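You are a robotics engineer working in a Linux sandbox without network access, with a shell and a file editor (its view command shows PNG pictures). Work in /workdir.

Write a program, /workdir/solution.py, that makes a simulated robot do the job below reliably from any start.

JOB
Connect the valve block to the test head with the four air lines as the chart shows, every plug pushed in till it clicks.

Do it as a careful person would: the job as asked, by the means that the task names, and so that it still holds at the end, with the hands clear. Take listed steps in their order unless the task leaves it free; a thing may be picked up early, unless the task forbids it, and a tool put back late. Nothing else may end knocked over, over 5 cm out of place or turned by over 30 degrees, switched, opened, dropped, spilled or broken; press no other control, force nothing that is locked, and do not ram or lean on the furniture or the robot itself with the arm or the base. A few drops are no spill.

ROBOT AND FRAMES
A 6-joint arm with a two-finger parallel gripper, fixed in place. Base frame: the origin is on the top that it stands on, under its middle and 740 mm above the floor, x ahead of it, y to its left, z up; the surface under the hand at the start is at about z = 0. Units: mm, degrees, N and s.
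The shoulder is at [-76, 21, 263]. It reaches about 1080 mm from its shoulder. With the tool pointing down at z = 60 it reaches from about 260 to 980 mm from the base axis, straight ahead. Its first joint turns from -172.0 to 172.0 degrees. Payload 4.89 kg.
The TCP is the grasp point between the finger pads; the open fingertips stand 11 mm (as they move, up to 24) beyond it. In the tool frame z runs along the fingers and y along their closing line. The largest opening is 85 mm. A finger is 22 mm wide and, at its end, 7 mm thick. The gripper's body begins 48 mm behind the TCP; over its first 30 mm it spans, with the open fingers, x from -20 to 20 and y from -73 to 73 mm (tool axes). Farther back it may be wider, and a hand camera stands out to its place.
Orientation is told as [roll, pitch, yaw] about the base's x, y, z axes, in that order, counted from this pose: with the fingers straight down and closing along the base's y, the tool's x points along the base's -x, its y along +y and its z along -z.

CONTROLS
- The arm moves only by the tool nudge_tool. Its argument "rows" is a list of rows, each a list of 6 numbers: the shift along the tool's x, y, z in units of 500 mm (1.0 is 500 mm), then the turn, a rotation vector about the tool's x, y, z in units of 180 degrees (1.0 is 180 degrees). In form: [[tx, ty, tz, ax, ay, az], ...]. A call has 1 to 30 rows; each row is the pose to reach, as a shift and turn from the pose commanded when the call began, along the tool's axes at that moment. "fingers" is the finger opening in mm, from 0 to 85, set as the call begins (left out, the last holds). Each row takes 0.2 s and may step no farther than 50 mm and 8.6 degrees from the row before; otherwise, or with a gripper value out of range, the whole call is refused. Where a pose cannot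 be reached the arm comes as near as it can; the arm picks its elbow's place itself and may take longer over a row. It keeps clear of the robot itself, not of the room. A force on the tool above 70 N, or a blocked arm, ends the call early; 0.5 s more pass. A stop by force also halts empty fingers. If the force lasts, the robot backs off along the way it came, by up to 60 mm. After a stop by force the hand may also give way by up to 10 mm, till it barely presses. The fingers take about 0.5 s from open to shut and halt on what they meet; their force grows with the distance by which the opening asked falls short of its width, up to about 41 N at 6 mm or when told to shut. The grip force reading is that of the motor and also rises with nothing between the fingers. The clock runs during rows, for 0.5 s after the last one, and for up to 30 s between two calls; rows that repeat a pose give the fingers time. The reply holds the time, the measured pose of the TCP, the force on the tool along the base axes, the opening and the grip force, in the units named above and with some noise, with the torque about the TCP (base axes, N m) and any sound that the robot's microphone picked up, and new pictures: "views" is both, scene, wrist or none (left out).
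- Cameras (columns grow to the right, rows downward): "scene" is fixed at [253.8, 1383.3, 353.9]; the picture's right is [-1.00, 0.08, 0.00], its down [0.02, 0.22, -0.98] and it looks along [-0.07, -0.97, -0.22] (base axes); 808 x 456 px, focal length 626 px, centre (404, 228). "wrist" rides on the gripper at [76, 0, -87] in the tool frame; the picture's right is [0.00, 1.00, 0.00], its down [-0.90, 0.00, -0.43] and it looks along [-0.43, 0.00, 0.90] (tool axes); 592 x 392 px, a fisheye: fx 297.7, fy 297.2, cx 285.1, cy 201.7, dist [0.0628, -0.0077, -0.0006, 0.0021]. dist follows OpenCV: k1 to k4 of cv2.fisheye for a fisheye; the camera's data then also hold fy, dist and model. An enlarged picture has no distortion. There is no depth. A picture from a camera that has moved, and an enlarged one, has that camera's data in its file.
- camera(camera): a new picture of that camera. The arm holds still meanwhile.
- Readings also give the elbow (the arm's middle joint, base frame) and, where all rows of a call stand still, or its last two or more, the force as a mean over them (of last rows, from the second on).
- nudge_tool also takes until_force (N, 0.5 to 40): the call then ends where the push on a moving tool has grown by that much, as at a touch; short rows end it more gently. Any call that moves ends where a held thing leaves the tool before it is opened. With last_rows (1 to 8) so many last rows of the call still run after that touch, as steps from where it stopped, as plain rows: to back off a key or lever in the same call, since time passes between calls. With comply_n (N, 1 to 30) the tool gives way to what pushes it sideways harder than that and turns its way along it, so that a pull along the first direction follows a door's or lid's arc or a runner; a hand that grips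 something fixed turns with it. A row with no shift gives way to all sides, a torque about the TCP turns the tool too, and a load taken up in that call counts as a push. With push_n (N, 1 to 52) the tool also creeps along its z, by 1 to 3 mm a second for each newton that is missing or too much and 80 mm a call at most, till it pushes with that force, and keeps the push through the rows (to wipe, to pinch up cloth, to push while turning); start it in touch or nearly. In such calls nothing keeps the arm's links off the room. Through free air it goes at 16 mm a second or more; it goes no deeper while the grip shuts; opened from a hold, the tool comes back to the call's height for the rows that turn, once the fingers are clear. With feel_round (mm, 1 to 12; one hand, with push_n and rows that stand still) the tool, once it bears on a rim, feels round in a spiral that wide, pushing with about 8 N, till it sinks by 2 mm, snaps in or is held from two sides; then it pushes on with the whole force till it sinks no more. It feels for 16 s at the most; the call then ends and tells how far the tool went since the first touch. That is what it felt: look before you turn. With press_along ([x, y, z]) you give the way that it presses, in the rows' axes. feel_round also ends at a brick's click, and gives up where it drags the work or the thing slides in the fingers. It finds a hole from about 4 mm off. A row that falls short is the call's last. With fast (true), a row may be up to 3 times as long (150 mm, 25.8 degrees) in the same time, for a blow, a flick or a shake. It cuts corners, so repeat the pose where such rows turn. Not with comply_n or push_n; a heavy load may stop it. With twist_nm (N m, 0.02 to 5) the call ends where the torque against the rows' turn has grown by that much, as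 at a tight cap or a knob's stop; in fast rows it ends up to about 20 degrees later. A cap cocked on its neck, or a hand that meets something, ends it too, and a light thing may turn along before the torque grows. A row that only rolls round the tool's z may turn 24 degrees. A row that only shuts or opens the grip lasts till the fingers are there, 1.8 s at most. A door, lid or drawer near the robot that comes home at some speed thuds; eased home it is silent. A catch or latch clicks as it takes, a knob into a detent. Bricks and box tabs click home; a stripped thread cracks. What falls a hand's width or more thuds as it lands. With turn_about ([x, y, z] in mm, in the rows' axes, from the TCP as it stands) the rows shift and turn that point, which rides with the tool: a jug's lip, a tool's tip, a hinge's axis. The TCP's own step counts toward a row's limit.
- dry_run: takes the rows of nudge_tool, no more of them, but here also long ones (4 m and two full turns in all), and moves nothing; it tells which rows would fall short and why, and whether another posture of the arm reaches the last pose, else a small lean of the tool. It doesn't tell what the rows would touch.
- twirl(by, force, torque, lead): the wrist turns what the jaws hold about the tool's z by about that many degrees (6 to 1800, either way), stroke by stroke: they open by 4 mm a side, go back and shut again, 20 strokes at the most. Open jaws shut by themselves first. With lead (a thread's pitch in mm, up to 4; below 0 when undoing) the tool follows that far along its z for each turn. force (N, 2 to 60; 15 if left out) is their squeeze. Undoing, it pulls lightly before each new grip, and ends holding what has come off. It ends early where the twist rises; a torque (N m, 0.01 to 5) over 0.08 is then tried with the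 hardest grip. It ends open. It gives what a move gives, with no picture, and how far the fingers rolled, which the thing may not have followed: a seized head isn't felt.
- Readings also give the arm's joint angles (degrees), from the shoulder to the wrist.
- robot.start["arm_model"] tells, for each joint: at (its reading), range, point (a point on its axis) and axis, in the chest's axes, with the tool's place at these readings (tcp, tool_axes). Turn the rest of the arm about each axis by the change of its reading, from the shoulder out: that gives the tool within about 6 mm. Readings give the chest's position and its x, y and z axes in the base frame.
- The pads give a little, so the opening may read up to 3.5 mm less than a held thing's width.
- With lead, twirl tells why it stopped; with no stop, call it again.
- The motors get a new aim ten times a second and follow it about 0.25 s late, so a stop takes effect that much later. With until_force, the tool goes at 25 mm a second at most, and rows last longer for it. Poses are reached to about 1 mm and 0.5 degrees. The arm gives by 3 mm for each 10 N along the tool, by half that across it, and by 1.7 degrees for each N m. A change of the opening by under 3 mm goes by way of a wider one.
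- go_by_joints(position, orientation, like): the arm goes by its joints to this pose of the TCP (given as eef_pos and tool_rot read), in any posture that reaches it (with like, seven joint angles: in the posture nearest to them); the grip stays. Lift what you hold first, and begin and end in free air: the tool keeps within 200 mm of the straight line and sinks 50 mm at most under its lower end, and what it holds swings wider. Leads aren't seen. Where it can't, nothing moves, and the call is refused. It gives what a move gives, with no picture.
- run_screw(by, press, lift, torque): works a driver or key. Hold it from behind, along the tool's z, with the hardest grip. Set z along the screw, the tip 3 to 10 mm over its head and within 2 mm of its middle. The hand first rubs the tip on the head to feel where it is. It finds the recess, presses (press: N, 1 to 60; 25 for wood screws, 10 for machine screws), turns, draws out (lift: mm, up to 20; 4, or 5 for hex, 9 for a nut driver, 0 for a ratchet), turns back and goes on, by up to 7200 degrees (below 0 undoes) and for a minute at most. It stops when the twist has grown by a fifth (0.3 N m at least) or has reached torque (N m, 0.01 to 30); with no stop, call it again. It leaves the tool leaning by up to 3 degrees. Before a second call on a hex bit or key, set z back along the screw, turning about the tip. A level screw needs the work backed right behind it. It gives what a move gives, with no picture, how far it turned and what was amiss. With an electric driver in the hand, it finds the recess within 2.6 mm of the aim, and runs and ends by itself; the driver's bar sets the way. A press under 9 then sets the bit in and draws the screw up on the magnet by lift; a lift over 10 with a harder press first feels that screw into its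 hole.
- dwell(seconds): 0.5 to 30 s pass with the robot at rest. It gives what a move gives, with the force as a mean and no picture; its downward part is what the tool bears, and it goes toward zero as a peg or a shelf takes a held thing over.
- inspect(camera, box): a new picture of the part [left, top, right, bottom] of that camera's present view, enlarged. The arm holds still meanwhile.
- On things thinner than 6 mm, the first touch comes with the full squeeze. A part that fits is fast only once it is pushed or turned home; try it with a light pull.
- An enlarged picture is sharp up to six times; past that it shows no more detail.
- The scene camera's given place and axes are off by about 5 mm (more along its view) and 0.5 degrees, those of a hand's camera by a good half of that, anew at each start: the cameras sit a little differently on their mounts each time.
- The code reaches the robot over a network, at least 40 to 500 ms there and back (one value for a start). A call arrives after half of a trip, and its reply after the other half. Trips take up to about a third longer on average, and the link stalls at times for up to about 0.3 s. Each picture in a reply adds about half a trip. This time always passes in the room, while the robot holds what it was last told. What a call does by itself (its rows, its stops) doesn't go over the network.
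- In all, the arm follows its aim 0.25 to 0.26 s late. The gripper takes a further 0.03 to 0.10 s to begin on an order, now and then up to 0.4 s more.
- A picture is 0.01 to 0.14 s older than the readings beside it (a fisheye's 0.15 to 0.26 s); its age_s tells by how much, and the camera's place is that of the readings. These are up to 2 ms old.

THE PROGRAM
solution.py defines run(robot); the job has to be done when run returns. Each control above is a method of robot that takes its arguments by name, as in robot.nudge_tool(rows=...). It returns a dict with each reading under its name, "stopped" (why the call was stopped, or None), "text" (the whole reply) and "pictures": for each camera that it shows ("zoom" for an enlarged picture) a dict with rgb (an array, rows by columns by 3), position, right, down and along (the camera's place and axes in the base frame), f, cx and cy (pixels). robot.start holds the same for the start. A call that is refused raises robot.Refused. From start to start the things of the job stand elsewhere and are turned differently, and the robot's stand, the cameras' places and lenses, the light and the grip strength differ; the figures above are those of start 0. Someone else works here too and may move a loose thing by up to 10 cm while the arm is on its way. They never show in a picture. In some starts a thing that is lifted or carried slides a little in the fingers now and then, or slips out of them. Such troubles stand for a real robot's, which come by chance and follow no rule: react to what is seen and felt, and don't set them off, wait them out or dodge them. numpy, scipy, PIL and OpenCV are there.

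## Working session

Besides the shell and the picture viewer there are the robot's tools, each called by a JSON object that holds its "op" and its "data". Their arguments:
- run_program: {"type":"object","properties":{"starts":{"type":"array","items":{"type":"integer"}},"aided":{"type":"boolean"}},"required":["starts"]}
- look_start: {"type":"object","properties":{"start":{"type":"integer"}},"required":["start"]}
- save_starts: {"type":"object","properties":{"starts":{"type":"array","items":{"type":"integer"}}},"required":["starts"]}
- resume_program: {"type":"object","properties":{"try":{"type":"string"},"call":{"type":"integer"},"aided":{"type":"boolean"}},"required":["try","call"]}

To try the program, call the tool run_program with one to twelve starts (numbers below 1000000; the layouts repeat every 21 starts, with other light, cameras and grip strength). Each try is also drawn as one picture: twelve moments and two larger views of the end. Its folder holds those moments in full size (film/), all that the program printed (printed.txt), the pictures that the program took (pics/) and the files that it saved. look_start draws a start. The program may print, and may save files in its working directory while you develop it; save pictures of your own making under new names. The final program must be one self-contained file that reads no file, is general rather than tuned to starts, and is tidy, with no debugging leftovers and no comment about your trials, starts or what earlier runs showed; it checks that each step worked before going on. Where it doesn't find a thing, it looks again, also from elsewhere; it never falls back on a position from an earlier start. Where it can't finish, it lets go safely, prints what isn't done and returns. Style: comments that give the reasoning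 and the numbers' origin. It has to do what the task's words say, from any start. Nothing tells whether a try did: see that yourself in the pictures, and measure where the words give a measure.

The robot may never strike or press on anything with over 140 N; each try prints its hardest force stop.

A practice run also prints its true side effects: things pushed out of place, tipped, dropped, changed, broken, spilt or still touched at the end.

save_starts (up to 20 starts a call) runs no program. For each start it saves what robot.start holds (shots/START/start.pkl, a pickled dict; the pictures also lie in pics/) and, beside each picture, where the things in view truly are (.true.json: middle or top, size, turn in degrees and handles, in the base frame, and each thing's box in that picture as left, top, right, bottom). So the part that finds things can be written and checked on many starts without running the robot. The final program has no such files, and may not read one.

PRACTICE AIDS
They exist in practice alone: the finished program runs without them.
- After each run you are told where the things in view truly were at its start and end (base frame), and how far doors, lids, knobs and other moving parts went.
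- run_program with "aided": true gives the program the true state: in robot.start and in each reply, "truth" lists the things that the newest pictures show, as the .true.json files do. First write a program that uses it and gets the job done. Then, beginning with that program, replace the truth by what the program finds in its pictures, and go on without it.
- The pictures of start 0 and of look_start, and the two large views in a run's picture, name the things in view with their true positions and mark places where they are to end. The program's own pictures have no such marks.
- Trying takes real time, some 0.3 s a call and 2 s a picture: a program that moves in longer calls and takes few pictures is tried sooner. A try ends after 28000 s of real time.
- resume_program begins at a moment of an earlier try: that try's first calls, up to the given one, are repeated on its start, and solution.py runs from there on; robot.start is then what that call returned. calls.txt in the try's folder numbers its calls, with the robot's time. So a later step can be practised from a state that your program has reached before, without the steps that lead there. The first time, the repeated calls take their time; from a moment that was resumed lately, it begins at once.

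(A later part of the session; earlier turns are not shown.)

```bash
cd /workdir && cat src/p2_room.py src/p3_bench.py
```

```text
# ---------------------------------------------------------------- keeping clear

# The fixed hardware as boxes (x, y and z from .. to), measured from pictures.
BLOCKS = np.array([
    [-42, 162, -2, 60, 0, 6], [188, 392, -2, 60, 0, 6],            # foot plates
    [-22, 142, 0, 55, 0, 76], [-60, -22, 18, 38, 32, 50],          # valve block, silencer
    [-15, 135, 13, 58, 76, 99], [-15, 135, 31, 58, 99, 116],       # valves with their buttons, coils
    [208, 375, 0, 58, 0, 76], [224, 358, 7, 53, 76, 94],           # head block, plates
    [266, 316, 8, 52, 94, 138], [247, 348, 4, 56, 136, 161],       # swivel, arm
    [346, 422, 10, 52, 132, 164], [279, 305, 17, 44, 161, 177]], float)  # jaws, knob
# The robot's own stand, in its base frame: plate, foot, first joint, post.
STAND = np.array([[-140, 145, -210, 110, 65, 100], [-100, 110, -150, 80, 0, 65],
                  [-20, 140, -80, 80, 100, 330], [-135, -65, -190, -120, 0, 1500]], float)
TABLE_FRONT, TABLE_LEFT, TABLE_RIGHT = -258.0, -430.0, 760.0
TABLE = np.array([[TABLE_LEFT - 20, TABLE_RIGHT + 40, TABLE_FRONT - 4, 500, -90, 0]])  # with its apron
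WRIST_RADII = np.array([52, 55, 65, 80, 80])  # of the housings, from the hand to the forearm
TIP, HALF_PAD = 24.0, 11.0  # the shut fingers' reach beyond the TCP, and half their width


def box_distance(points, boxes):
    """Each point's distance from the nearest box; below 0 inside one."""
    sides, p = boxes.T[:, :, None].astype(np.float32), points.reshape(-1, 3).T[:, None].astype(np.float32, order="C")
    out = np.maximum(sides[::2] - p, p - sides[1::2])
    d = np.sqrt((np.maximum(out, 0) ** 2).sum(0)) + np.minimum(out.max(0), 0)
    return d.min(0).reshape(points.shape[:-1])


def hand_boxes(gap):
    """The hand in its own axes, at this opening; the first six are the tapered fingers."""
    g = gap / 2
    tip = np.interp(gap, [0, 14, 30, 60, 85], [24, 24, 23.2, 19, 12])
    return np.array([
        [-11, 11, g, g + 7, tip - 7, tip], [-11, 11, -g - 7, -g, tip - 7, tip],
        [-11, 11, g, g + 10, tip - 15, tip - 7], [-11, 11, -g - 10, -g, tip - 15, tip - 7],
        [-11, 11, g, g + 14.5, -22, tip - 15], [-11, 11, -g - 14.5, -g, -22, tip - 15],
        [-15, 15, -g - 33, g + 33, -35, -22], [-18, 18, -g / 2 - 49, g / 2 + 49, -52, -35],  # linkage
        [-20, 20, -g / 5 - 65, g / 5 + 65, -78, -52],
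        [-32, 32, -45, 45, -100, -78], [-38, 38, -38, 38, -200, -100],         # body
        [-56, -30, -18, 18, -129, -84], [30, 100, -13, 13, -123, -85]], float)  # socket, camera


@functools.lru_cache(None)
def hand_points(gap):
    """Points along the edges of the hand's boxes."""
    points = []
    for box in hand_boxes(gap):
        ticks = [np.linspace(a, b, int((b - a) / 18) + 2) for a, b in box.reshape(3, 2)]
        grid = np.stack(np.meshgrid(*ticks), -1).reshape(-1, 3)
        points.append(grid[((grid == box[::2]) | (grid == box[1::2])).sum(1) >= 2])
    return np.concatenate(points)


def from_edge(places):
    """How far places are inside the table's open edges."""
    x, y = places[..., 0], places[..., 1]
    return np.minimum(y - TABLE_FRONT, np.minimum(x - TABLE_LEFT, TABLE_RIGHT - x))


def over_table(p, R, gap):
    """The hand's distance from the table."""
    return box_distance(p + hand_points(round(gap)) @ R.T, TABLE).min()


class Room:
    """What the arm has to keep clear of, and ways round it."""

    def __init__(self, arm):
        self.arm = arm
        self.chart = None  # (origin, axes, box), once it is found
        self.lines = {}  # for each colour balls (x, y, z, radius) along the line, as last seen
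        self.margin = 50.0  # until the blocks are measured from near by

    def distance(self, points):
        """From the fixed things, the table apart."""
        d = np.minimum(box_distance(points, BLOCKS), box_distance(self.arm.to_base(points), STAND))
        if self.chart is not None:
            origin, axes, box = self.chart
            d = np.minimum(d, box_distance((points - origin) @ axes, box))
        return d

    def clearance(self, p, R, gap):
        """The least distance of hand and wrist from the fixed things; -inf out of reach."""
        found = self.arm.solve(p, R)
        if found is None:
            return -np.inf
        wrist = np.minimum(self.distance(found[1]), found[1][:, 2]) - WRIST_RADII
        return min(self.distance(p + hand_points(round(gap)) @ R.T).min(), wrist.min())

    def balls(self, but=None):
        return np.concatenate([np.zeros((0, 4))] + [b for colour, b in self.lines.items() if colour != but])

    def passable(self, path, gap, carrying=None):
        """Whether the hand keeps its margin from everything along the path, or near
        the path's ends at least as far as it is there.  `carrying` is the colour of a
        line in the hand and points on it, in the hand's axes."""
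        if not self.arm.joints_allow(path[1:]):
            return False
        colour, load = carrying or (None, None)
        balls = self.balls(but=colour)

        def room_at(p, R):
            near = balls[norm(balls[:, :3] - p) < 200]
            d = np.min(box_distance((near[:, :3] - p) @ R, hand_boxes(gap)) - near[:, 3],
                       initial=min(self.clearance(p, R, gap), over_table(p, R, gap)))
            return d if load is None else min(d, self.distance(p + load @ R.T).min())

        path = spaced(path, 20.0, 8.0)
        ends = [(p, room_at(p, R) - 2) for p, R in (path[0], path[-1])]
        for p, R in path[1:]:
            needed = min([self.margin] + [d + 0.1 * max(norm(p - end) - 40, 0) for end, d in ends if d > -np.inf])
            if room_at(p, R) < needed:
                return False
        return True

    def ways(self, start, end, gap, spin=None, carrying=None):
        """Clear paths between two poses, the lowest and most direct first."""
        lowest = min(start[0][2], end[0][2])
        for bulge, height in itertools.product((0, 90, 180), [0] + [h for h in (125, 170, 230, 320) if h > lowest]):
            path = self.arm.route(start, end, height, bulge, spin)
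            if self.passable(path, gap, carrying):
                yield path[1:]

    def way_to(self, pose, gap):
        """A clear path of the empty hand from where it is to this pose, or None."""
        if self.clearance(*pose, gap) < 3:
            return None
        for path in itertools.islice(self.ways(self.arm.pose, pose, max(gap, self.arm.gap)), 6):
            if self.arm.robot_allows(path):
                return path
        return None

    def look_from(self, places, target, headings, gap=85):
        """Take a picture of `target` from the first of these camera places that the
        hand can get to; None if there is none."""
        for place, heading in itertools.product(places, headings):
            way = np.asarray(target, float) - place
            # The fingers cover the picture from 10 degrees beyond its middle, which is
            # itself 25 degrees beyond their direction: aim the fingers 20 degrees short.
            lean = np.degrees(np.arctan2(way @ direction(heading), -way[2])) - 20
            pose = self.arm.camera_pose(place, heading, lean)
            clear = min(self.clearance(*pose, gap), over_table(*pose, gap)) > self.margin
            path = self.way_to(pose, gap) if clear else None
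            if path is not None:
                return self.arm.look(path, fingers=gap)
        return None

    def around(self, place, reach=160):
        """This camera place, and then others near it for when it is out of reach."""
        out = unit((place - self.arm.from_base(self.arm.kinematics.shoulder)) * (1, 1, 0))
        shifts = [a * out + b * Z for a in (0, 0.3, -0.3, 0.6, -0.6, 1, -1) for b in (0, -0.3, -0.6)]
        return [place + reach * s for s in sorted(shifts, key=norm)]


# ---------------------------------------------------------------- the ports

# The hardware, measured from pictures: two blocks side by side, each with four
# ports 40 mm apart and 40 mm above the table; a port is a blue ring.
PORT_X = np.array([0, 40, 80, 120, 230, 270, 310, 350], float)
PORT_Z = 40.0
PORTS = np.array([[x, 0, PORT_Z] for x in PORT_X])
RING_RADIUS, BORE_RADIUS = 7.7, 4.3
COLOURS = ("red", "yellow", "green", "blue")


def balanced(rgb):
    """The picture with its cast taken out: most of any view is grey bench or wall."""
    image = rgb.astype(np.float32)
    flat = image[::4, ::4].reshape(-1, 3) + 1
    light = flat.sum(1)
    flat = flat[(light > 0.6 * np.percentile(light, 80)) & (flat.max(1) < 250)]
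    if len(flat) < 50:
        return image
    cast = np.median(flat / flat.mean(1, keepdims=True), 0)
    return image / np.clip(cast, 0.75, 1.3).astype(np.float32)


def colourfulness(image):
    """For each line colour, how strongly each pixel has it: 0 grey, about 0.5 pure."""
    r, g, b = np.moveaxis(image, -1, 0)
    light = image.max(-1) + 25  # keeps the grain of dark parts from counting
    return {"red": (r - g - 1.0 * np.abs(g - b)) / light,
            "yellow": (np.minimum(g - b, 2.0 * (g - b) - (r - g)) - 2.0 * np.maximum(g - r, 0)) / light,
            "green": np.minimum(g - r, 2.0 * (g - b)) / light,
            "blue": np.minimum(b - r, 2.0 * (b - g)) / light}


def blue_rings(view):
    """Pixels at the middles of blue rings with a dark hole."""
    blue = colourfulness(balanced(view.rgb))["blue"]
    grey = view.rgb.mean(2)
    found = []
    for level in (0.18, 0.28, 0.38):
        labels, _ = ndimage.label(blue > level, np.ones((3, 3)))
        for k, box in enumerate(ndimage.find_objects(labels)):
            ring = labels[box] == k + 1
            disc = ndimage.binary_fill_holes(ring)
            hole = disc & ~ring
            if hole.sum() < 3 or not 0.04 < hole.sum() / disc.sum() < 0.6 or disc.mean() < 0.5:
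                continue
            corner = np.array([box[1].start, box[0].start])
            middle, inner = (np.argwhere(m).mean(0)[::-1] for m in (disc, hole))
            centred = norm(middle - inner) < 0.15 * np.sqrt(disc.sum())
            dark = grey[box][hole].min() < np.median(grey[box][ring])
            if centred and dark and all(norm(corner + middle - f) > 4 for f in found):
                found.append(corner + middle)
    return np.array(found).reshape(-1, 2)


def port_places(bench):
    """The eight ports for bench = (x, y, z of the first port, heading of the row)."""
    return bench[:3] + PORT_X[:, None] * direction(bench[3])


def match_ports(view, rings):
    """The bench whose row of ports explains most of the rings, or None."""
    rings = rings[view.rays(rings)[:, 2] < -0.05]
    points = view.on_plane(rings, PORT_Z)
    best = (0, 0, None)
    for a, b in itertools.permutations(range(len(rings)), 2):
        along = points[b] - points[a]
        if np.cross(along, points[a] - view.pos)[2] <= 0:  # ports are seen from the front
            continue
        for i, j in itertools.combinations(range(8), 2):
            scale = norm(along) / (PORT_X[j] - PORT_X[i])
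            if j - i < 3 or not 0.88 < scale < 1.12:
                continue
            places = points[a] + (PORT_X - PORT_X[i])[:, None] * unit(along) * scale
            miss = norm(view.project(places)[:, None] - rings) * view.pixel_size(places)[:, None]
            hit = miss.min(1) < 3.0
            if (hit.sum(), -miss.min(1)[hit].sum()) > best[:2]:
                guess = np.array([*places[0], heading_of(along)])
                best = (hit.sum(), -miss.min(1)[hit].sum(), (guess, hit, rings[miss.argmin(1)]))
    if best[0] < 6:
        return None
    guess, hit, seen = best[2]

    def misfit(bench):
        pixels = (view.project(port_places(bench)) - seen)[hit]
        return np.append(pixels.ravel(), (bench[2] - PORT_Z) / 20)

    return least_squares(misfit, guess).x


def scan_for_ports(arm, camera, picture, share):
    """The row of ports to about 2 cm, from enlarged parts of a camera's view, each this
    share of its width; None if it isn't there."""
    size = np.array(picture["rgb"].shape[1::-1])
    tiles = itertools.product(np.linspace(0.2, 0.8, 5), np.linspace(0.3, 0.7, 3))
    for tile in sorted(tiles, key=lambda t: norm(np.array(t) - (0.5, 0.55))):
        view = View(arm.zoom(camera, picture, size * np.array([tile]), 0, share * size))
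        bench = match_ports(view, blue_rings(view))
        if bench is not None:
            return bench
    return None


def find_bench(arm, room):
    """The row of ports, roughly.  Hoses can hide it from the fixed camera; then the hand's
    camera looks where that one aims, from its side of the bench and high over the chart."""
    picture = arm.robot.start["pictures"]["scene"]
    bench = scan_for_ports(arm, "scene", picture, 0.38)
    if bench is not None:
        return bench
    fixed = View(picture)
    aim = fixed.on_plane(fixed.centre, 110.0) * (1, 1, 0)
    for ahead, aside in itertools.product((0, -150, 150), (-45, 45, 0)):
        heading = heading_of(fixed.axes[2]) + aside
        target = aim + ahead * direction(heading)
        places = [target - back * direction(heading) + 450 * Z for back in (330, 250, 170)]
        if room.look_from(places, target, (heading, heading - 20, heading + 20)) is not None:
            bench = scan_for_ports(arm, "wrist", arm.picture, 0.45)
            if bench is not None:
                return bench
    raise Trouble("neither camera finds the ports")


def ring_near(view, place, along, reach=4.0):
    """The pixel at the middle of the port ring within `reach` of `place`, or None."""
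    step, half = 0.25, RING_RADIUS + 2.5
    corners = place + (half + reach) * np.array([along + Z, along - Z, Z - along, -along - Z])
    if not view.inside(view.project(corners)).all():
        return None
    image, _, _ = view.patch(place, along, Z, (half + reach,) * 2, step)
    blue = image[..., 2] - image[..., 0]
    grid = np.arange(-half, half + 1e-6, step)
    r = np.hypot(*np.meshgrid(grid, grid))
    model = ((r > BORE_RADIUS) & (r < RING_RADIUS)).astype(np.float32)
    model = cv2.GaussianBlur(model, (0, 0), max(0.9 * view.pixel_size(place), 0.4) / step)
    fit = cv2.matchTemplate(blue, model, cv2.TM_CCOEFF_NORMED)
    j, i = np.unravel_index(fit.argmax(), fit.shape)
    if fit[j, i] < 0.8 or min(i, j) == 0 or max(i, j) == len(fit) - 1:
        return None

    def peak(a, b, c):
        return 0.5 * (a - c) / (a - 2 * b + c)

    right = (i + peak(*fit[j, i - 1:i + 2])) * step - reach
    down = (j + peak(*fit[j - 1:j + 2, i])) * step - reach
    return view.project(place + right * along - down * Z)


def between_fingers(mount, views):
    """The pixel midway between the open fingers, where their outlines mirror each other.
    They are the only thing that is dark in all the views."""
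    step, reach = 0.25, 48
    light = np.max([view.moved(mount.pos, mount.axes).patch(HALF_PAD * X, Y, Z, (70, 16), step)[0].mean(2)
                    for view in views], 0)
    dark = np.clip(2.8 - 4 * light / np.percentile(light, 80), 0, 1).astype(np.float32)
    fit = cv2.matchTemplate(dark, dark[:, ::-1][:, reach:-reach].copy(), cv2.TM_CCOEFF_NORMED)[0]
    return mount.project(HALF_PAD * X + (fit.argmax() - reach) * step / 2 * Y) if fit.max() > 0.8 else None


def fit_bench(bench, views, mount, middle):
    """The bench and the hand camera's mounting error that best explain the rings in these
    views and the pixel `middle` between the fingers; also each ring's misfit in mm."""

    def unpack(x):
        """The bench, the mounting error, and by how much each view's place is misread."""
        return np.insert(x[:3], 2, PORT_Z), x[3:9], x[9:].reshape(-1, 3)

    def misfit(x):
        bench, error, shifts = unpack(x)
        pixels = [view.corrected(error).project(port_places(bench) + shift) for view, shift in zip(views, shifts)]
        off = [(pixels[j][k] - pixel) * size for j, k, pixel, size in seen]
        aside = 0 if middle is None else (mount.corrected(error).project(HALF_PAD * X) - middle)[0]
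        # A ring is good to 0.2 mm and a view's place to 0.5; the mount is off by about 3 mm and 0.3 degrees.
        return np.concatenate(off + [0.2 * x[9:] / 0.5, 0.2 * error[:3] / 3.0, 0.2 * error[3:] / 0.3, [0.5 * aside]])

    x = np.concatenate([np.delete(bench, 2), np.zeros(6 + 3 * len(views))])
    for reach in (8.0, 3.0):
        (bench, error, _), seen = unpack(x), []
        for (j, view), (k, place) in itertools.product(enumerate(views), enumerate(port_places(bench))):
            pixel = ring_near(view.corrected(error), place, direction(bench[3]), reach)
            if pixel is not None:
                seen.append((j, k, pixel, view.pixel_size(place)))
        if len(seen) < 4:
            raise Trouble("the hand's camera doesn't see the ports")
        x = least_squares(misfit, x, loss="soft_l1", f_scale=0.3).x
    return *unpack(x)[:2], norm(misfit(x)[:2 * len(seen)].reshape(-1, 2))


def use_bench(arm, bench):
    arm.set_frame(bench[:3] * (1, 1, 0), turn(Z, bench[3]))


def measure_bench(arm, room, bench):
    """Set up the bench frame; return close views of the ports' labels.

    The ports are seen from several sides, which also shows how the hand's camera
    sits on its mount."""
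    use_bench(arm, bench)
    middle = np.array([175, 0, PORT_Z])
    for place in ((175, -340, 290), (175, -300, 380), (100, -380, 250)):
        view = room.look_from(room.around(np.array(place)), middle, (90, 70, 110))
        if view is None:
            continue
        ends = view.project([(-70, -30, 0), (420, -30, 0), (-70, 30, 80), (420, 30, 80)])
        close = arm.raw_view(arm.zoom("wrist", arm.picture, ends, 0, 100))
        bench = match_ports(close, blue_rings(close))
        if bench is not None:
            break
    else:
        raise Trouble("the hand's camera doesn't find the ports")
    use_bench(arm, bench)
    room.margin = 25.0
    views, labels = [arm.raw_view(arm.picture)], []
    for place, heading, labelled in (
            ((330, -230, 210), 125, None), ((290, -210, 180), 90, 290), ((190, -130, 270), 90, None),
            ((60, -210, 180), 90, 60), ((20, -230, 210), 60, None),
            ((230, -280, 200), 90, 290), ((120, -280, 200), 90, 60)):
        view = room.look_from(room.around(np.array(place), 80), middle, (heading, heading - 15, heading + 15))
        if view is None:
            continue
        views.append(arm.raw_view(arm.picture))
        if labelled is not None:
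            block = view.project([(labelled - 90, 0, 25), (labelled + 90, 0, 80)])
            labels.append(arm.raw_view(arm.zoom("wrist", arm.picture, block, 0, 50)))
        if len(views) >= 6 and len(labels) >= 2:
            bench, error, misses = fit_bench(bench, views + labels, arm.mount, between_fingers(arm.mount, views))
            if (misses < 0.6).sum() >= 24:
                use_bench(arm, bench)
                arm.camera_error, room.margin = error, 15.0
                return [arm.rectified(view) for view in labels]
    raise Trouble("the pictures of the ports don't agree")
```

```bash
cd /workdir && cat src/p4_chart.py src/p5_lines.py
```

```text
# ---------------------------------------------------------------- the chart

def bars_in(view):
    """For each colour the ends (left, right as seen upright) of its bar on the chart:
    a straight band with a dark box at either end."""
    image = balanced(view.rgb)
    grey, bars = image.mean(2), {}
    for colour, strength in colourfulness(image).items():
        labels, _ = ndimage.label(strength > 0.17)
        for k, box in enumerate(ndimage.find_objects(labels)):
            pixels = np.argwhere(labels[box] == k + 1)[:, ::-1] + (box[1].start, box[0].start)
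            if len(pixels) < 150:
                continue
            middle = pixels.mean(0)
            variance, axes = np.linalg.eigh(np.cov((pixels - middle).T))
            width, length = np.sqrt(12 * variance)
            along = axes[:, 1] * np.sign(axes[:, 1] @ view.axes[:2] @ np.cross(view.axes[2], Z))
            ends = middle + 0.5 * length * np.array([-along, along])
            beyond = middle + 0.52 * length * np.array([-along, along])
            side = np.array([-along[1], along[0]]) * 1.1 * width
            paper = sample(grey, middle + 0.4 * length * along + np.array([side, -side])).min()
            filled = len(pixels) / (width * length)
            if 8 < length / width < 30 and filled > 0.85 and sample(grey, beyond).max() < 0.65 * paper:
                bars[colour] = ends
    return bars


# The chart's print, measured from pictures: bars 226 mm long and 52 mm apart on a
# board that leans back to 62 degrees, a number left of each bar and a word right of it.
BAR_LENGTH, ROW_PITCH, LOWEST_ROW, CHART_SLOPE = 226.0, 52.0, 36.0, 62.0
CHART_BOX = np.array([[-195, 237, -15, 305, -220, 0]], float)
LABEL_Z = 62.0  # of the labels over the ports


def place_chart(view, bars):
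    """The chart's origin and axes (right, up, out) and its colours from the bottom up;
    None if the bars don't make a chart."""
    order = sorted(bars, key=lambda colour: view.rays(bars[colour].mean(0))[2])
    seen = np.array([bars[colour] for colour in order])
    model = np.array([[(side * BAR_LENGTH / 2, LOWEST_ROW + row * ROW_PITCH, 0) for side in (-1, 1)]
                      for row in range(4)])

    def frame(x):
        return np.array([x[0], x[1], 0]), turn(Z, x[2]) @ turn(X, x[3])

    def misfit(x):
        origin, axes = frame(x)
        return np.append(view.project(origin + model @ axes.T) - seen, x[3] - CHART_SLOPE)

    left, right = view.on_plane(seen[0], 35.0)
    fit = least_squares(misfit, [*(left + right)[:2] / 2, heading_of(right - left), CHART_SLOPE])
    origin, axes = frame(fit.x)
    return (origin, axes, order) if np.abs(fit.fun[:-1]).max() * view.pixel_size(origin) < 6 else None


def likeness(chart_view, middle, axes, half_width, label_views, port):
    """How well the print at `middle` on the chart matches the label over this port."""
    best = -1.0
    place = np.array([PORT_X[port], 0, LABEL_Z])
    for view in label_views:
        if view.inside(view.project(place), 25):
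            label = view.patch(place, X, Z, (18.5, 8.5), 0.4)[0].min(2)
            for scale in np.arange(2.2, 3.1, 0.1):  # the chart's print is so much larger
                half = (min(half_width / scale, 16.4), 5.6)
                print_ = chart_view.patch(middle, axes[:, 0], axes[:, 1], np.multiply(half, scale), 0.4 * scale)
                best = max(best, cv2.matchTemplate(label, print_[0].min(2), cv2.TM_CCOEFF_NORMED).max())
    return best


def match_chart(view, chart, label_views):
    """For each colour its two ports (valve, head), or None if the reading is in doubt.
    The chart is compared with the blocks' own labels, which are in the same type."""
    origin, axes, order = chart
    ports = []
    for x, half_width, block in ((-137.5, 21, range(4)), (159.0, 41, range(4, 8))):
        score = np.array([[likeness(view, origin + axes @ (x, LOWEST_ROW + row * ROW_PITCH, 0), axes,
                                    half_width, label_views, port) for port in block] for row in range(4)])
        rows, picks = linear_sum_assignment(-score)
        # A line may hang over one label; three clear matches settle the fourth.
        if np.sum((score[rows, picks] > 0.8) & (score.argmax(1) == picks)) < 3:
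            return None
        ports.append([block[k] for k in picks])
    return dict(zip(order, zip(*ports)))


def read_chart(arm, room, label_views):
    """The chart stands left of the blocks and behind them; it is looked for there
    first, then farther round."""
    for place, target in (((-40, -200, 330), (-220, 160, 130)), ((-80, -240, 380), (-260, 140, 130)),
                          ((0, -240, 380), (-100, 200, 130)), ((100, -240, 400), (150, 250, 130))):
        heading = heading_of(np.subtract(target, place))
        wide = room.look_from(room.around(np.array(place)), target, (heading, heading - 15, heading + 15))
        bars = {} if wide is None else bars_in(wide)
        if len(bars) < 4:
            continue
        ends = np.concatenate(list(bars.values()))
        view = arm.view(arm.zoom("wrist", arm.picture, ends, 0.55 * np.ptp(ends[:, 0]), 50))
        bars = bars_in(view)
        chart = place_chart(view, bars) if len(bars) == 4 else None
        wiring = None if chart is None else match_chart(view, chart, label_views)
        if wiring is not None:
            room.chart = (chart[0], chart[1], CHART_BOX)
            return wiring
    raise Trouble("the chart can't be read")


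# ---------------------------------------------------------------- finding the lines

# A line, measured from pictures: a 7 mm hose with a plug at each end.  Along a plug's
# axis, from the middle of its coloured body: steel ferrule, body, steel stem.
HOSE_RADIUS, FERRULE_RADIUS, BODY_RADIUS, STEM_RADIUS = 3.5, 5.0, 7.0, 3.2
FERRULE_END, BODY_HALF, STEM_END = -21.0, 13.0, 26.0
LINE_LENGTH = 545.0  # between the middles of the two bodies
# Parts of the blocks in the lines' colours (rings, jaws, supply hose; plate, buttons; brass).
LOOKALIKES = {
    "blue": np.array([[x - 11, x + 11, -1, 1, PORT_Z - 11, PORT_Z + 11] for x in PORT_X]
                     + [[342, 426, 6, 56, 128, 168], [45, 75, 55, 100, 0, 50]], float),
    "red": np.array([[220, 362, 3, 57, 73, 88], [-8, 128, 17, 29, 95, 100]], float),
    "yellow": np.array([[-64, -22, 15, 41, 29, 53], [275, 309, 13, 48, 161, 180], [268, 314, 8, 52, 118, 138]], float),
    "green": np.zeros((0, 6))}
CHART_BARS = np.array([[-125, 125, LOWEST_ROW - 18, LOWEST_ROW + 3 * ROW_PITCH + 18, -1, 1]])


def ray_depth(origin, rays, boxes):
    """How far each ray runs before it meets one of the boxes."""
    depth = np.full(rays.shape[:-1], np.inf, np.float32)
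    inverse = (1 / np.where(np.abs(rays) < 1e-6, 1e-6, rays)).astype(np.float32)
    for box in boxes:
        a, b = ((side - origin).astype(np.float32) * inverse for side in (box[::2], box[1::2]))
        near, far = np.minimum(a, b).max(-1), np.maximum(a, b).min(-1)
        depth = np.where((near < far) & (near > 0), np.minimum(depth, near), depth)
    return depth


class Sight:
    """A view of the hand's camera, sorted into the four colours."""

    def __init__(self, view, room, pose, gap):
        self.view = view
        origin, axes, box = room.chart
        self.cover, self.ridge, self.miss, self.radius = {}, {}, {}, {}
        strength = colourfulness(cv2.GaussianBlur(balanced(view.rgb), (0, 0), 0.6))
        for colour, value in strength.items():
            strong = value[value > 0.2]
            full = np.clip(np.median(strong), 0.3, 0.6) if len(strong) > 30 else 0.4
            self.cover[colour] = np.clip(value / full, 0, 1)
            inside = ndimage.distance_transform_edt(self.cover[colour] > 0.5)
            smooth = cv2.GaussianBlur(inside, (0, 0), 0.8)
            ridge = (inside > 0) & (smooth > ndimage.maximum_filter(smooth, 3) - 0.3)
            rays = view.rays(np.argwhere(ridge)[:, ::-1])
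            ridge[ridge] = np.isinf(np.minimum(ray_depth(view.pos, rays, LOOKALIKES[colour]),
                                               ray_depth((view.pos - origin) @ axes, rays @ axes, CHART_BARS)))
            self.ridge[colour] = np.argwhere(ridge)[:, ::-1].astype(float)
            self.radius[colour] = ndimage.maximum_filter(inside, 3)[ridge] - 0.5
            self.miss[colour] = ndimage.distance_transform_edt(~ridge) if ridge.any() else inside + 99
        self.coloured = sum(self.cover.values())
        # How far the camera sees before the hand or a fixed thing is in the way.
        columns, rows = np.meshgrid(*(np.arange(1, n, 4) for n in view.size))
        rays, arm, (p, R) = view.rays(np.dstack([columns, rows])), room.arm, pose
        parts = [ray_depth(view.pos, rays, BLOCKS),
                 ray_depth(arm.to_base(view.pos), rays @ arm.axes.T, STAND),
                 ray_depth((view.pos - p) @ R, rays @ R, hand_boxes(gap)[:9] + (-3, 3) * 3),
                 ray_depth((view.pos - origin) @ axes, rays @ axes, box)]
        depth = np.minimum(np.min(parts, 0), 5000)
        self.depth = cv2.resize(depth, tuple(view.size), interpolation=cv2.INTER_NEAREST)

    def sees(self, points, pixels):
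        return self.view.inside(pixels, 2) & (norm(points - self.view.pos) < sample(self.depth, pixels, 0) + 12)


def cloud(sights, colour, room):
    """Points on the middle of a line, with its radius there.

    Each pixel on the middle of a band of this colour is followed along its ray to the
    height where the other views have such a band too.  Where the views can't tell,
    the line is taken to lie on the table."""
    heights = np.concatenate([np.arange(HOSE_RADIUS, 20, 1.5), np.arange(21, 185, 3.0), np.arange(-90, 0, 3.0)])
    found = []
    for sight in sights:
        view, pixels = sight.view, sight.ridge[colour]
        rays = view.rays(pixels)
        keep = np.flatnonzero(rays[:, 2] < -0.35)[::max(1, len(pixels) // 900)]
        pixels, rays, radius = pixels[keep], rays[keep], sight.radius[colour][keep]
        length = (heights - view.pos[2]) / rays[:, 2:]
        points = view.pos + rays[:, None] * length[..., None]
        cost = np.tile(0.35 * (heights > 8) + 0.35 * (heights > 15) + 0.7 * (heights < 0) + 0.004 * np.abs(heights),
                       (len(pixels), 1))
        cost[(length < 40) | ((heights < 0) & (from_edge(points) > 0))] = np.inf
        cost[length > sample(sight.depth, pixels, 0)[:, None] + 25] = np.inf
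        agree, deny = np.zeros(cost.shape), np.zeros(cost.shape)
        for other in sights:
            if other is not sight:
                at = other.view.project(points)
                miss = np.maximum(sample(other.miss[colour], at) - 0.4, 0) * other.view.pixel_size(points)
                covered = sample(other.coloured, at, 0) > 0.4
                seen = other.sees(points, at)
                cost += np.where(seen, np.minimum(miss, np.where(covered, 2.5, 6)), 2.5)
                agree += seen & (miss < 2.5)
                deny += seen & ~covered & (miss > 5)
        best = (np.arange(len(pixels)), cost.argmin(1))
        points = points[best]
        good = np.isfinite(cost[best]) & (deny[best] == 0) & ((agree[best] > 0) | (best[1] == 0))
        good &= (agree[best] > 0) | (from_edge(points) > -10)
        good &= (room.distance(points) > -3.0) & (norm(points - (150, -60, 0)) < 750)
        found.append(np.column_stack([points, radius * view.pixel_size(points), agree[best]])[good])
    return np.concatenate(found)


class Passing:
    """How rays pass an axis: how far beside it, and where along it."""

    def __init__(self, origins, rays, middle, axis):
        start = origins - middle
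        self.ahead, self.cos = start @ axis, rays @ axis
        self.sin = np.sqrt(np.maximum(1 - self.cos ** 2, 1e-4))
        self.along = (self.ahead - self.cos * (start * rays).sum(-1)) / self.sin ** 2
        self.beside = np.abs((start * (rays @ np.cross(axis, np.eye(3)))).sum(-1)) / self.sin

    def outside(self, rear, front, radius):
        """By how much (mm) each ray misses this round piece on the axis; below 0 for a hit."""
        bulge = np.abs(self.cos) * np.sqrt(np.maximum(radius ** 2 - self.beside ** 2, 0))
        beyond = (np.abs(self.along - (rear + front) / 2) - (front - rear) / 2) * self.sin - bulge
        return np.maximum(self.beside - radius, beyond)


def drawn_plug(origins, rays, middle, axis, blur):
    """How much of each ray's pixel the coloured parts of a plug and its hose would cover."""
    passing = Passing(origins, rays, middle, axis)
    hose, ferrule, body, stem = (0.5 - 0.5 * np.tanh(passing.outside(*part) / blur) for part in (
        (FERRULE_END - 15, FERRULE_END, HOSE_RADIUS), (FERRULE_END, -BODY_HALF, FERRULE_RADIUS),
        (-BODY_HALF, BODY_HALF, BODY_RADIUS), (BODY_HALF, STEM_END, STEM_RADIUS)))
    body = body * (1 - ferrule * (passing.ahead < -BODY_HALF)) * (1 - stem * (passing.ahead > BODY_HALF))
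    return np.maximum(body, hose * (1 - ferrule * (passing.ahead > FERRULE_END)))


@dataclasses.dataclass
class Plug:
    middle: np.ndarray  # of the body
    axis: np.ndarray  # toward the stem
    misfit: float = 0.0  # the share of its outline's area that the pictures contradict
    views: int = 0
    roll: float = 0.0  # about its axis, which only matters to a hand that holds it

    @property
    def frame(self):
        angles = [heading_of(self.axis), -pitch_of(self.axis), self.roll]
        return Rotation.from_euler("ZYX", angles, degrees=True).as_matrix()

    def balls(self):
        return np.array([[*(self.middle + at * self.axis), radius] for at, radius in (
            (-17, FERRULE_RADIUS), (-9, BODY_RADIUS), (-3, BODY_RADIUS), (3, BODY_RADIUS), (9, BODY_RADIUS),
            (17, STEM_RADIUS), (23, STEM_RADIUS))])

    def settled(self):
        """Pictures tell height and pitch to about 1 mm and 1 degree; a plug that is within
        a few of these of lying flat on the table does so."""
        if abs(self.middle[2] - BODY_RADIUS) > 3 or self.middle[1] < TABLE_FRONT:
            return self
        pitch = pitch_of(self.axis)
        axis = direction(heading_of(self.axis), pitch * (abs(pitch) > 3.5))
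        height = np.clip(self.middle[2], BODY_RADIUS, BODY_RADIUS + 25 * abs(axis[2]))
        return dataclasses.replace(self, middle=np.append(self.middle[:2], height), axis=axis)


def fit_plug(sights, colour, middle, axis):
    """The plug near this guess whose outline best fits all the views; None if unseen."""
    x = np.array([*middle, heading_of(axis), pitch_of(axis)])
    for soft in (1.5, 0.5):
        areas = []
        for sight in sights:
            view, size = sight.view, sight.view.pixel_size(x[:3])
            at = view.project(x[:3])
            ticks = np.arange(-24, 24.1, max(size, 1.2)) / size
            pixels = at + np.stack(np.meshgrid(ticks, ticks), -1).reshape(-1, 2)
            pixels = pixels[norm(pixels - at) * size < 24]
            cover = sample(sight.cover[colour], pixels)
            free = sight.sees(x[:3], pixels) & (sample(sight.coloured, pixels) - cover < 0.3)
            if free[norm(pixels - at) * size < 13].mean() > 0.5:
                rays = view.rays(pixels[free])
                areas.append((view.pos + 0 * rays, rays, cover[free], np.full(len(rays), np.hypot(1.2 * size, soft))))
        if not areas:
            return None
        (origins, rays, seen, blur), guess = map(np.concatenate, zip(*areas)), x

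        def drawn(x):
            return drawn_plug(origins, rays, x[:3], direction(*x[3:]), blur)

        # The weak pull toward the guess settles what a single view leaves open.
        x = least_squares(lambda x: np.append(drawn(x) - seen, (x - guess) * (0.02, 0.02, 0.1, 0.005, 0.03)), x,
                          x_scale=(1, 1, 1, 4, 4), loss="soft_l1", f_scale=0.3, max_nfev=12, ftol=2e-3).x
    model = drawn(x)
    return Plug(x[:3], direction(*x[3:]), np.sum(np.abs(model - seen) > 0.5) / max(model.sum(), 1), len(areas))


def clusters(points, link):
    """The indices of each group of points that hang together by links this long."""
    if not len(points):
        return []
    pairs = cKDTree(points).query_pairs(link, output_type="ndarray")
    graph = coo_matrix((np.ones(len(pairs)), pairs.T), (len(points),) * 2)
    count, labels = connected_components(graph, directed=False)
    return [np.flatnonzero(labels == k) for k in range(count)]


def thinned(points, step):
    """The points averaged in cells of this size."""
    _, cell = np.unique(np.round(points / step), axis=0, return_inverse=True)
    return np.column_stack([np.bincount(cell.ravel(), c) for c in points.T]) / np.bincount(cell.ravel())[:, None]


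class Line:
    """One line as some views show it: points along it and its plugs."""

    def __init__(self, sights, colour, room, near=None):
        self.colour, self.points, self.plugs = colour, np.zeros((0, 3)), []
        found = cloud(sights, colour, room)
        # Chance matches are specks, while a line is long; crossings and ferrules leave gaps.
        for link, least in ((9.0, 2.5), (45.0, 40.0)):
            points = found[:, :3]
            keep = [k for k in clusters(points, link) if len(k) > 3 and norm(np.ptp(points[k], axis=0)) > least]
            if not keep:
                return
            found = found[np.concatenate(keep)]
        self.points = thinned(found[:, :3], 3.0)
        thick = found[found[:, 3] > 5.0, :3]
        for k in sorted(clusters(thick, 12.0), key=len, reverse=True)[:5]:
            middle = np.median(thick[k], 0)
            d = norm(self.points - middle)
            hose = self.points[(d > 18) & (d < 42)]
            if len(k) < 3 or (near is not None and norm(middle - near) > 130):
                continue
            if not len(hose) or any(norm(middle - plug.middle) < 22 for plug in self.plugs):
                continue
            # Its own hose may also pass by the plug: try each piece as the one that enters it.
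            fits = [fit_plug(sights, colour, middle, unit(middle - hose[j].mean(0))) for j in clusters(hose, 12.0)[:3]]
            fits = [plug for plug in fits if plug is not None and plug.misfit < 0.25 and plug.views > 1]
            fits = [plug for plug in fits if all(norm(plug.middle - other.middle) > 12 for other in self.plugs)]
            self.plugs += sorted(fits, key=lambda plug: plug.misfit)[:1]
        self.plugs = [plug.settled() for plug in sorted(self.plugs, key=lambda plug: plug.misfit)[:2]]

    def balls(self, but=None):
        """The line as balls (x, y, z, radius); `but` leaves out a plug and the hose just behind it."""
        points = self.points
        for plug in self.plugs:
            local = (points - plug.middle) @ plug.frame
            aside = norm(local[:, 1:] * (1, 0.35)) > 8 - 0.2 * np.minimum(local[:, 0] - FERRULE_END, 0)
            points = points[aside | (local[:, 0] < (-45 if plug is but else FERRULE_END)) | (local[:, 0] > STEM_END)]
        hose = np.column_stack([points, np.full(len(points), HOSE_RADIUS)])
        return np.concatenate([hose] + [plug.balls() for plug in self.plugs if plug is not but])

    def course(self, start, end=None):
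        """Points every 10 mm along the line, from `start` at one of its ends to the other.
        Where that end isn't known, the hose is taken to run straight on out of sight."""
        points = np.vstack([start, self.points] + ([] if end is None else [end]))
        d = norm(points[:, None] - points)
        # Gaps are bridged, but at a price that makes the way keep to the hose.
        cost, previous = dijkstra(np.maximum(d, d * d / 14), indices=0, return_predecessors=True)
        length = np.zeros(len(points))
        for k in np.argsort(cost)[1:]:
            length[k] = length[previous[k]] + d[k, previous[k]]
        way = [len(points) - 1 if end is not None else np.where(length < LINE_LENGTH + 30, length, 0).argmax()]
        while way[-1]:
            way.append(previous[way[-1]])
        points, at = points[way[::-1]], length[way[::-1]]
        if end is None and at[-1] < LINE_LENGTH:
            onward = unit(points[-1] - points[np.searchsorted(at, at[-1] - 50)]) * (1, 1, points[-1, 2] < 0)
            points, at = np.vstack([points, points[-1] + (LINE_LENGTH - at[-1]) * onward]), np.append(at, LINE_LENGTH)
        return np.column_stack([np.interp(np.linspace(0, at[-1], 56), at, c) for c in points.T])

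    def solid(self):
        """The points of the longer pieces: where red meets green, say, they blend to specks of yellow."""
        pieces = [self.points[k] for k in clusters(self.points, 8.0)]
        return np.concatenate([np.zeros((0, 3))] + [piece for piece in pieces if norm(np.ptp(piece, axis=0)) > 40])

    @functools.lru_cache(32)
    def lies_on(self, other):
        """The places where this line passes over the other one: there it is the higher."""
        if not len(self.solid) or not len(other.solid):
            return []
        gap = cKDTree(other.solid[:, :2]).query(self.solid[:, :2])[0]
        places = []
        for k in clusters(self.solid[gap < 7], 15.0):
            mine = self.solid[gap < 7][k]
            near = [line.solid[norm(line.solid[:, None, :2] - mine[:, :2]).min(1) < 14] for line in (self, other)]
            if near[0][:, 2].mean() > near[1][:, 2].mean() + 1.0:
                places.append(mine.mean(0))
        return places

    def piece(self, place):
        """The middle and direction of the hose near this place, as a Plug; None if it isn't plain."""
        for reach in (16, 14):
            points = self.points[norm(self.points - place) < reach]
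            if len(points) < 5:
                return None
            place = points.mean(0)
        _, spread, axes = np.linalg.svd(points - place)
        if spread[1] > 0.45 * spread[0]:
            return None
        if place[2] < HOSE_RADIUS + 2.5 and abs(axes[0, 2]) < 0.25 and place[1] > TABLE_FRONT:
            return Plug(np.append(place[:2], HOSE_RADIUS), direction(heading_of(axes[0])))
        return Plug(place, axes[0])


def slip_seen(view, colour, plug):
    """How far a held plug that points at the ports is from where it is thought to be, by
    its body's front edge; None if no such edge is near.  The picture shows the shift
    across its line of sight only: returns its size and direction."""
    front = plug.middle + BODY_HALF * plug.axis
    across = unit(np.cross(X, front - view.pos))
    # Look 4.5 mm to both sides of the stem, where the outline is 5.4 mm off the axis.
    edge = front + 5.4 * Z * np.sign(across[2])
    step = 0.25
    shifts = np.arange(-12, 12, step)
    points = edge + shifts[:, None, None] * across + np.outer((-4.5, -4, 4, 4.5), X)
    strength = sample(colourfulness(balanced(view.rgb))[colour], view.project(points)).mean(1)
    level = ndimage.minimum_filter1d(strength, 8).max()
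    inside = np.flatnonzero(ndimage.minimum_filter1d(strength, 8) > 0.7 * level)[:1]
    beyond = [k for k in np.flatnonzero(strength < 0.4 * level) if level > 0.15 and k > inside[0]]
    return (shifts[beyond[0]] - step / 2, across) if beyond else None
```

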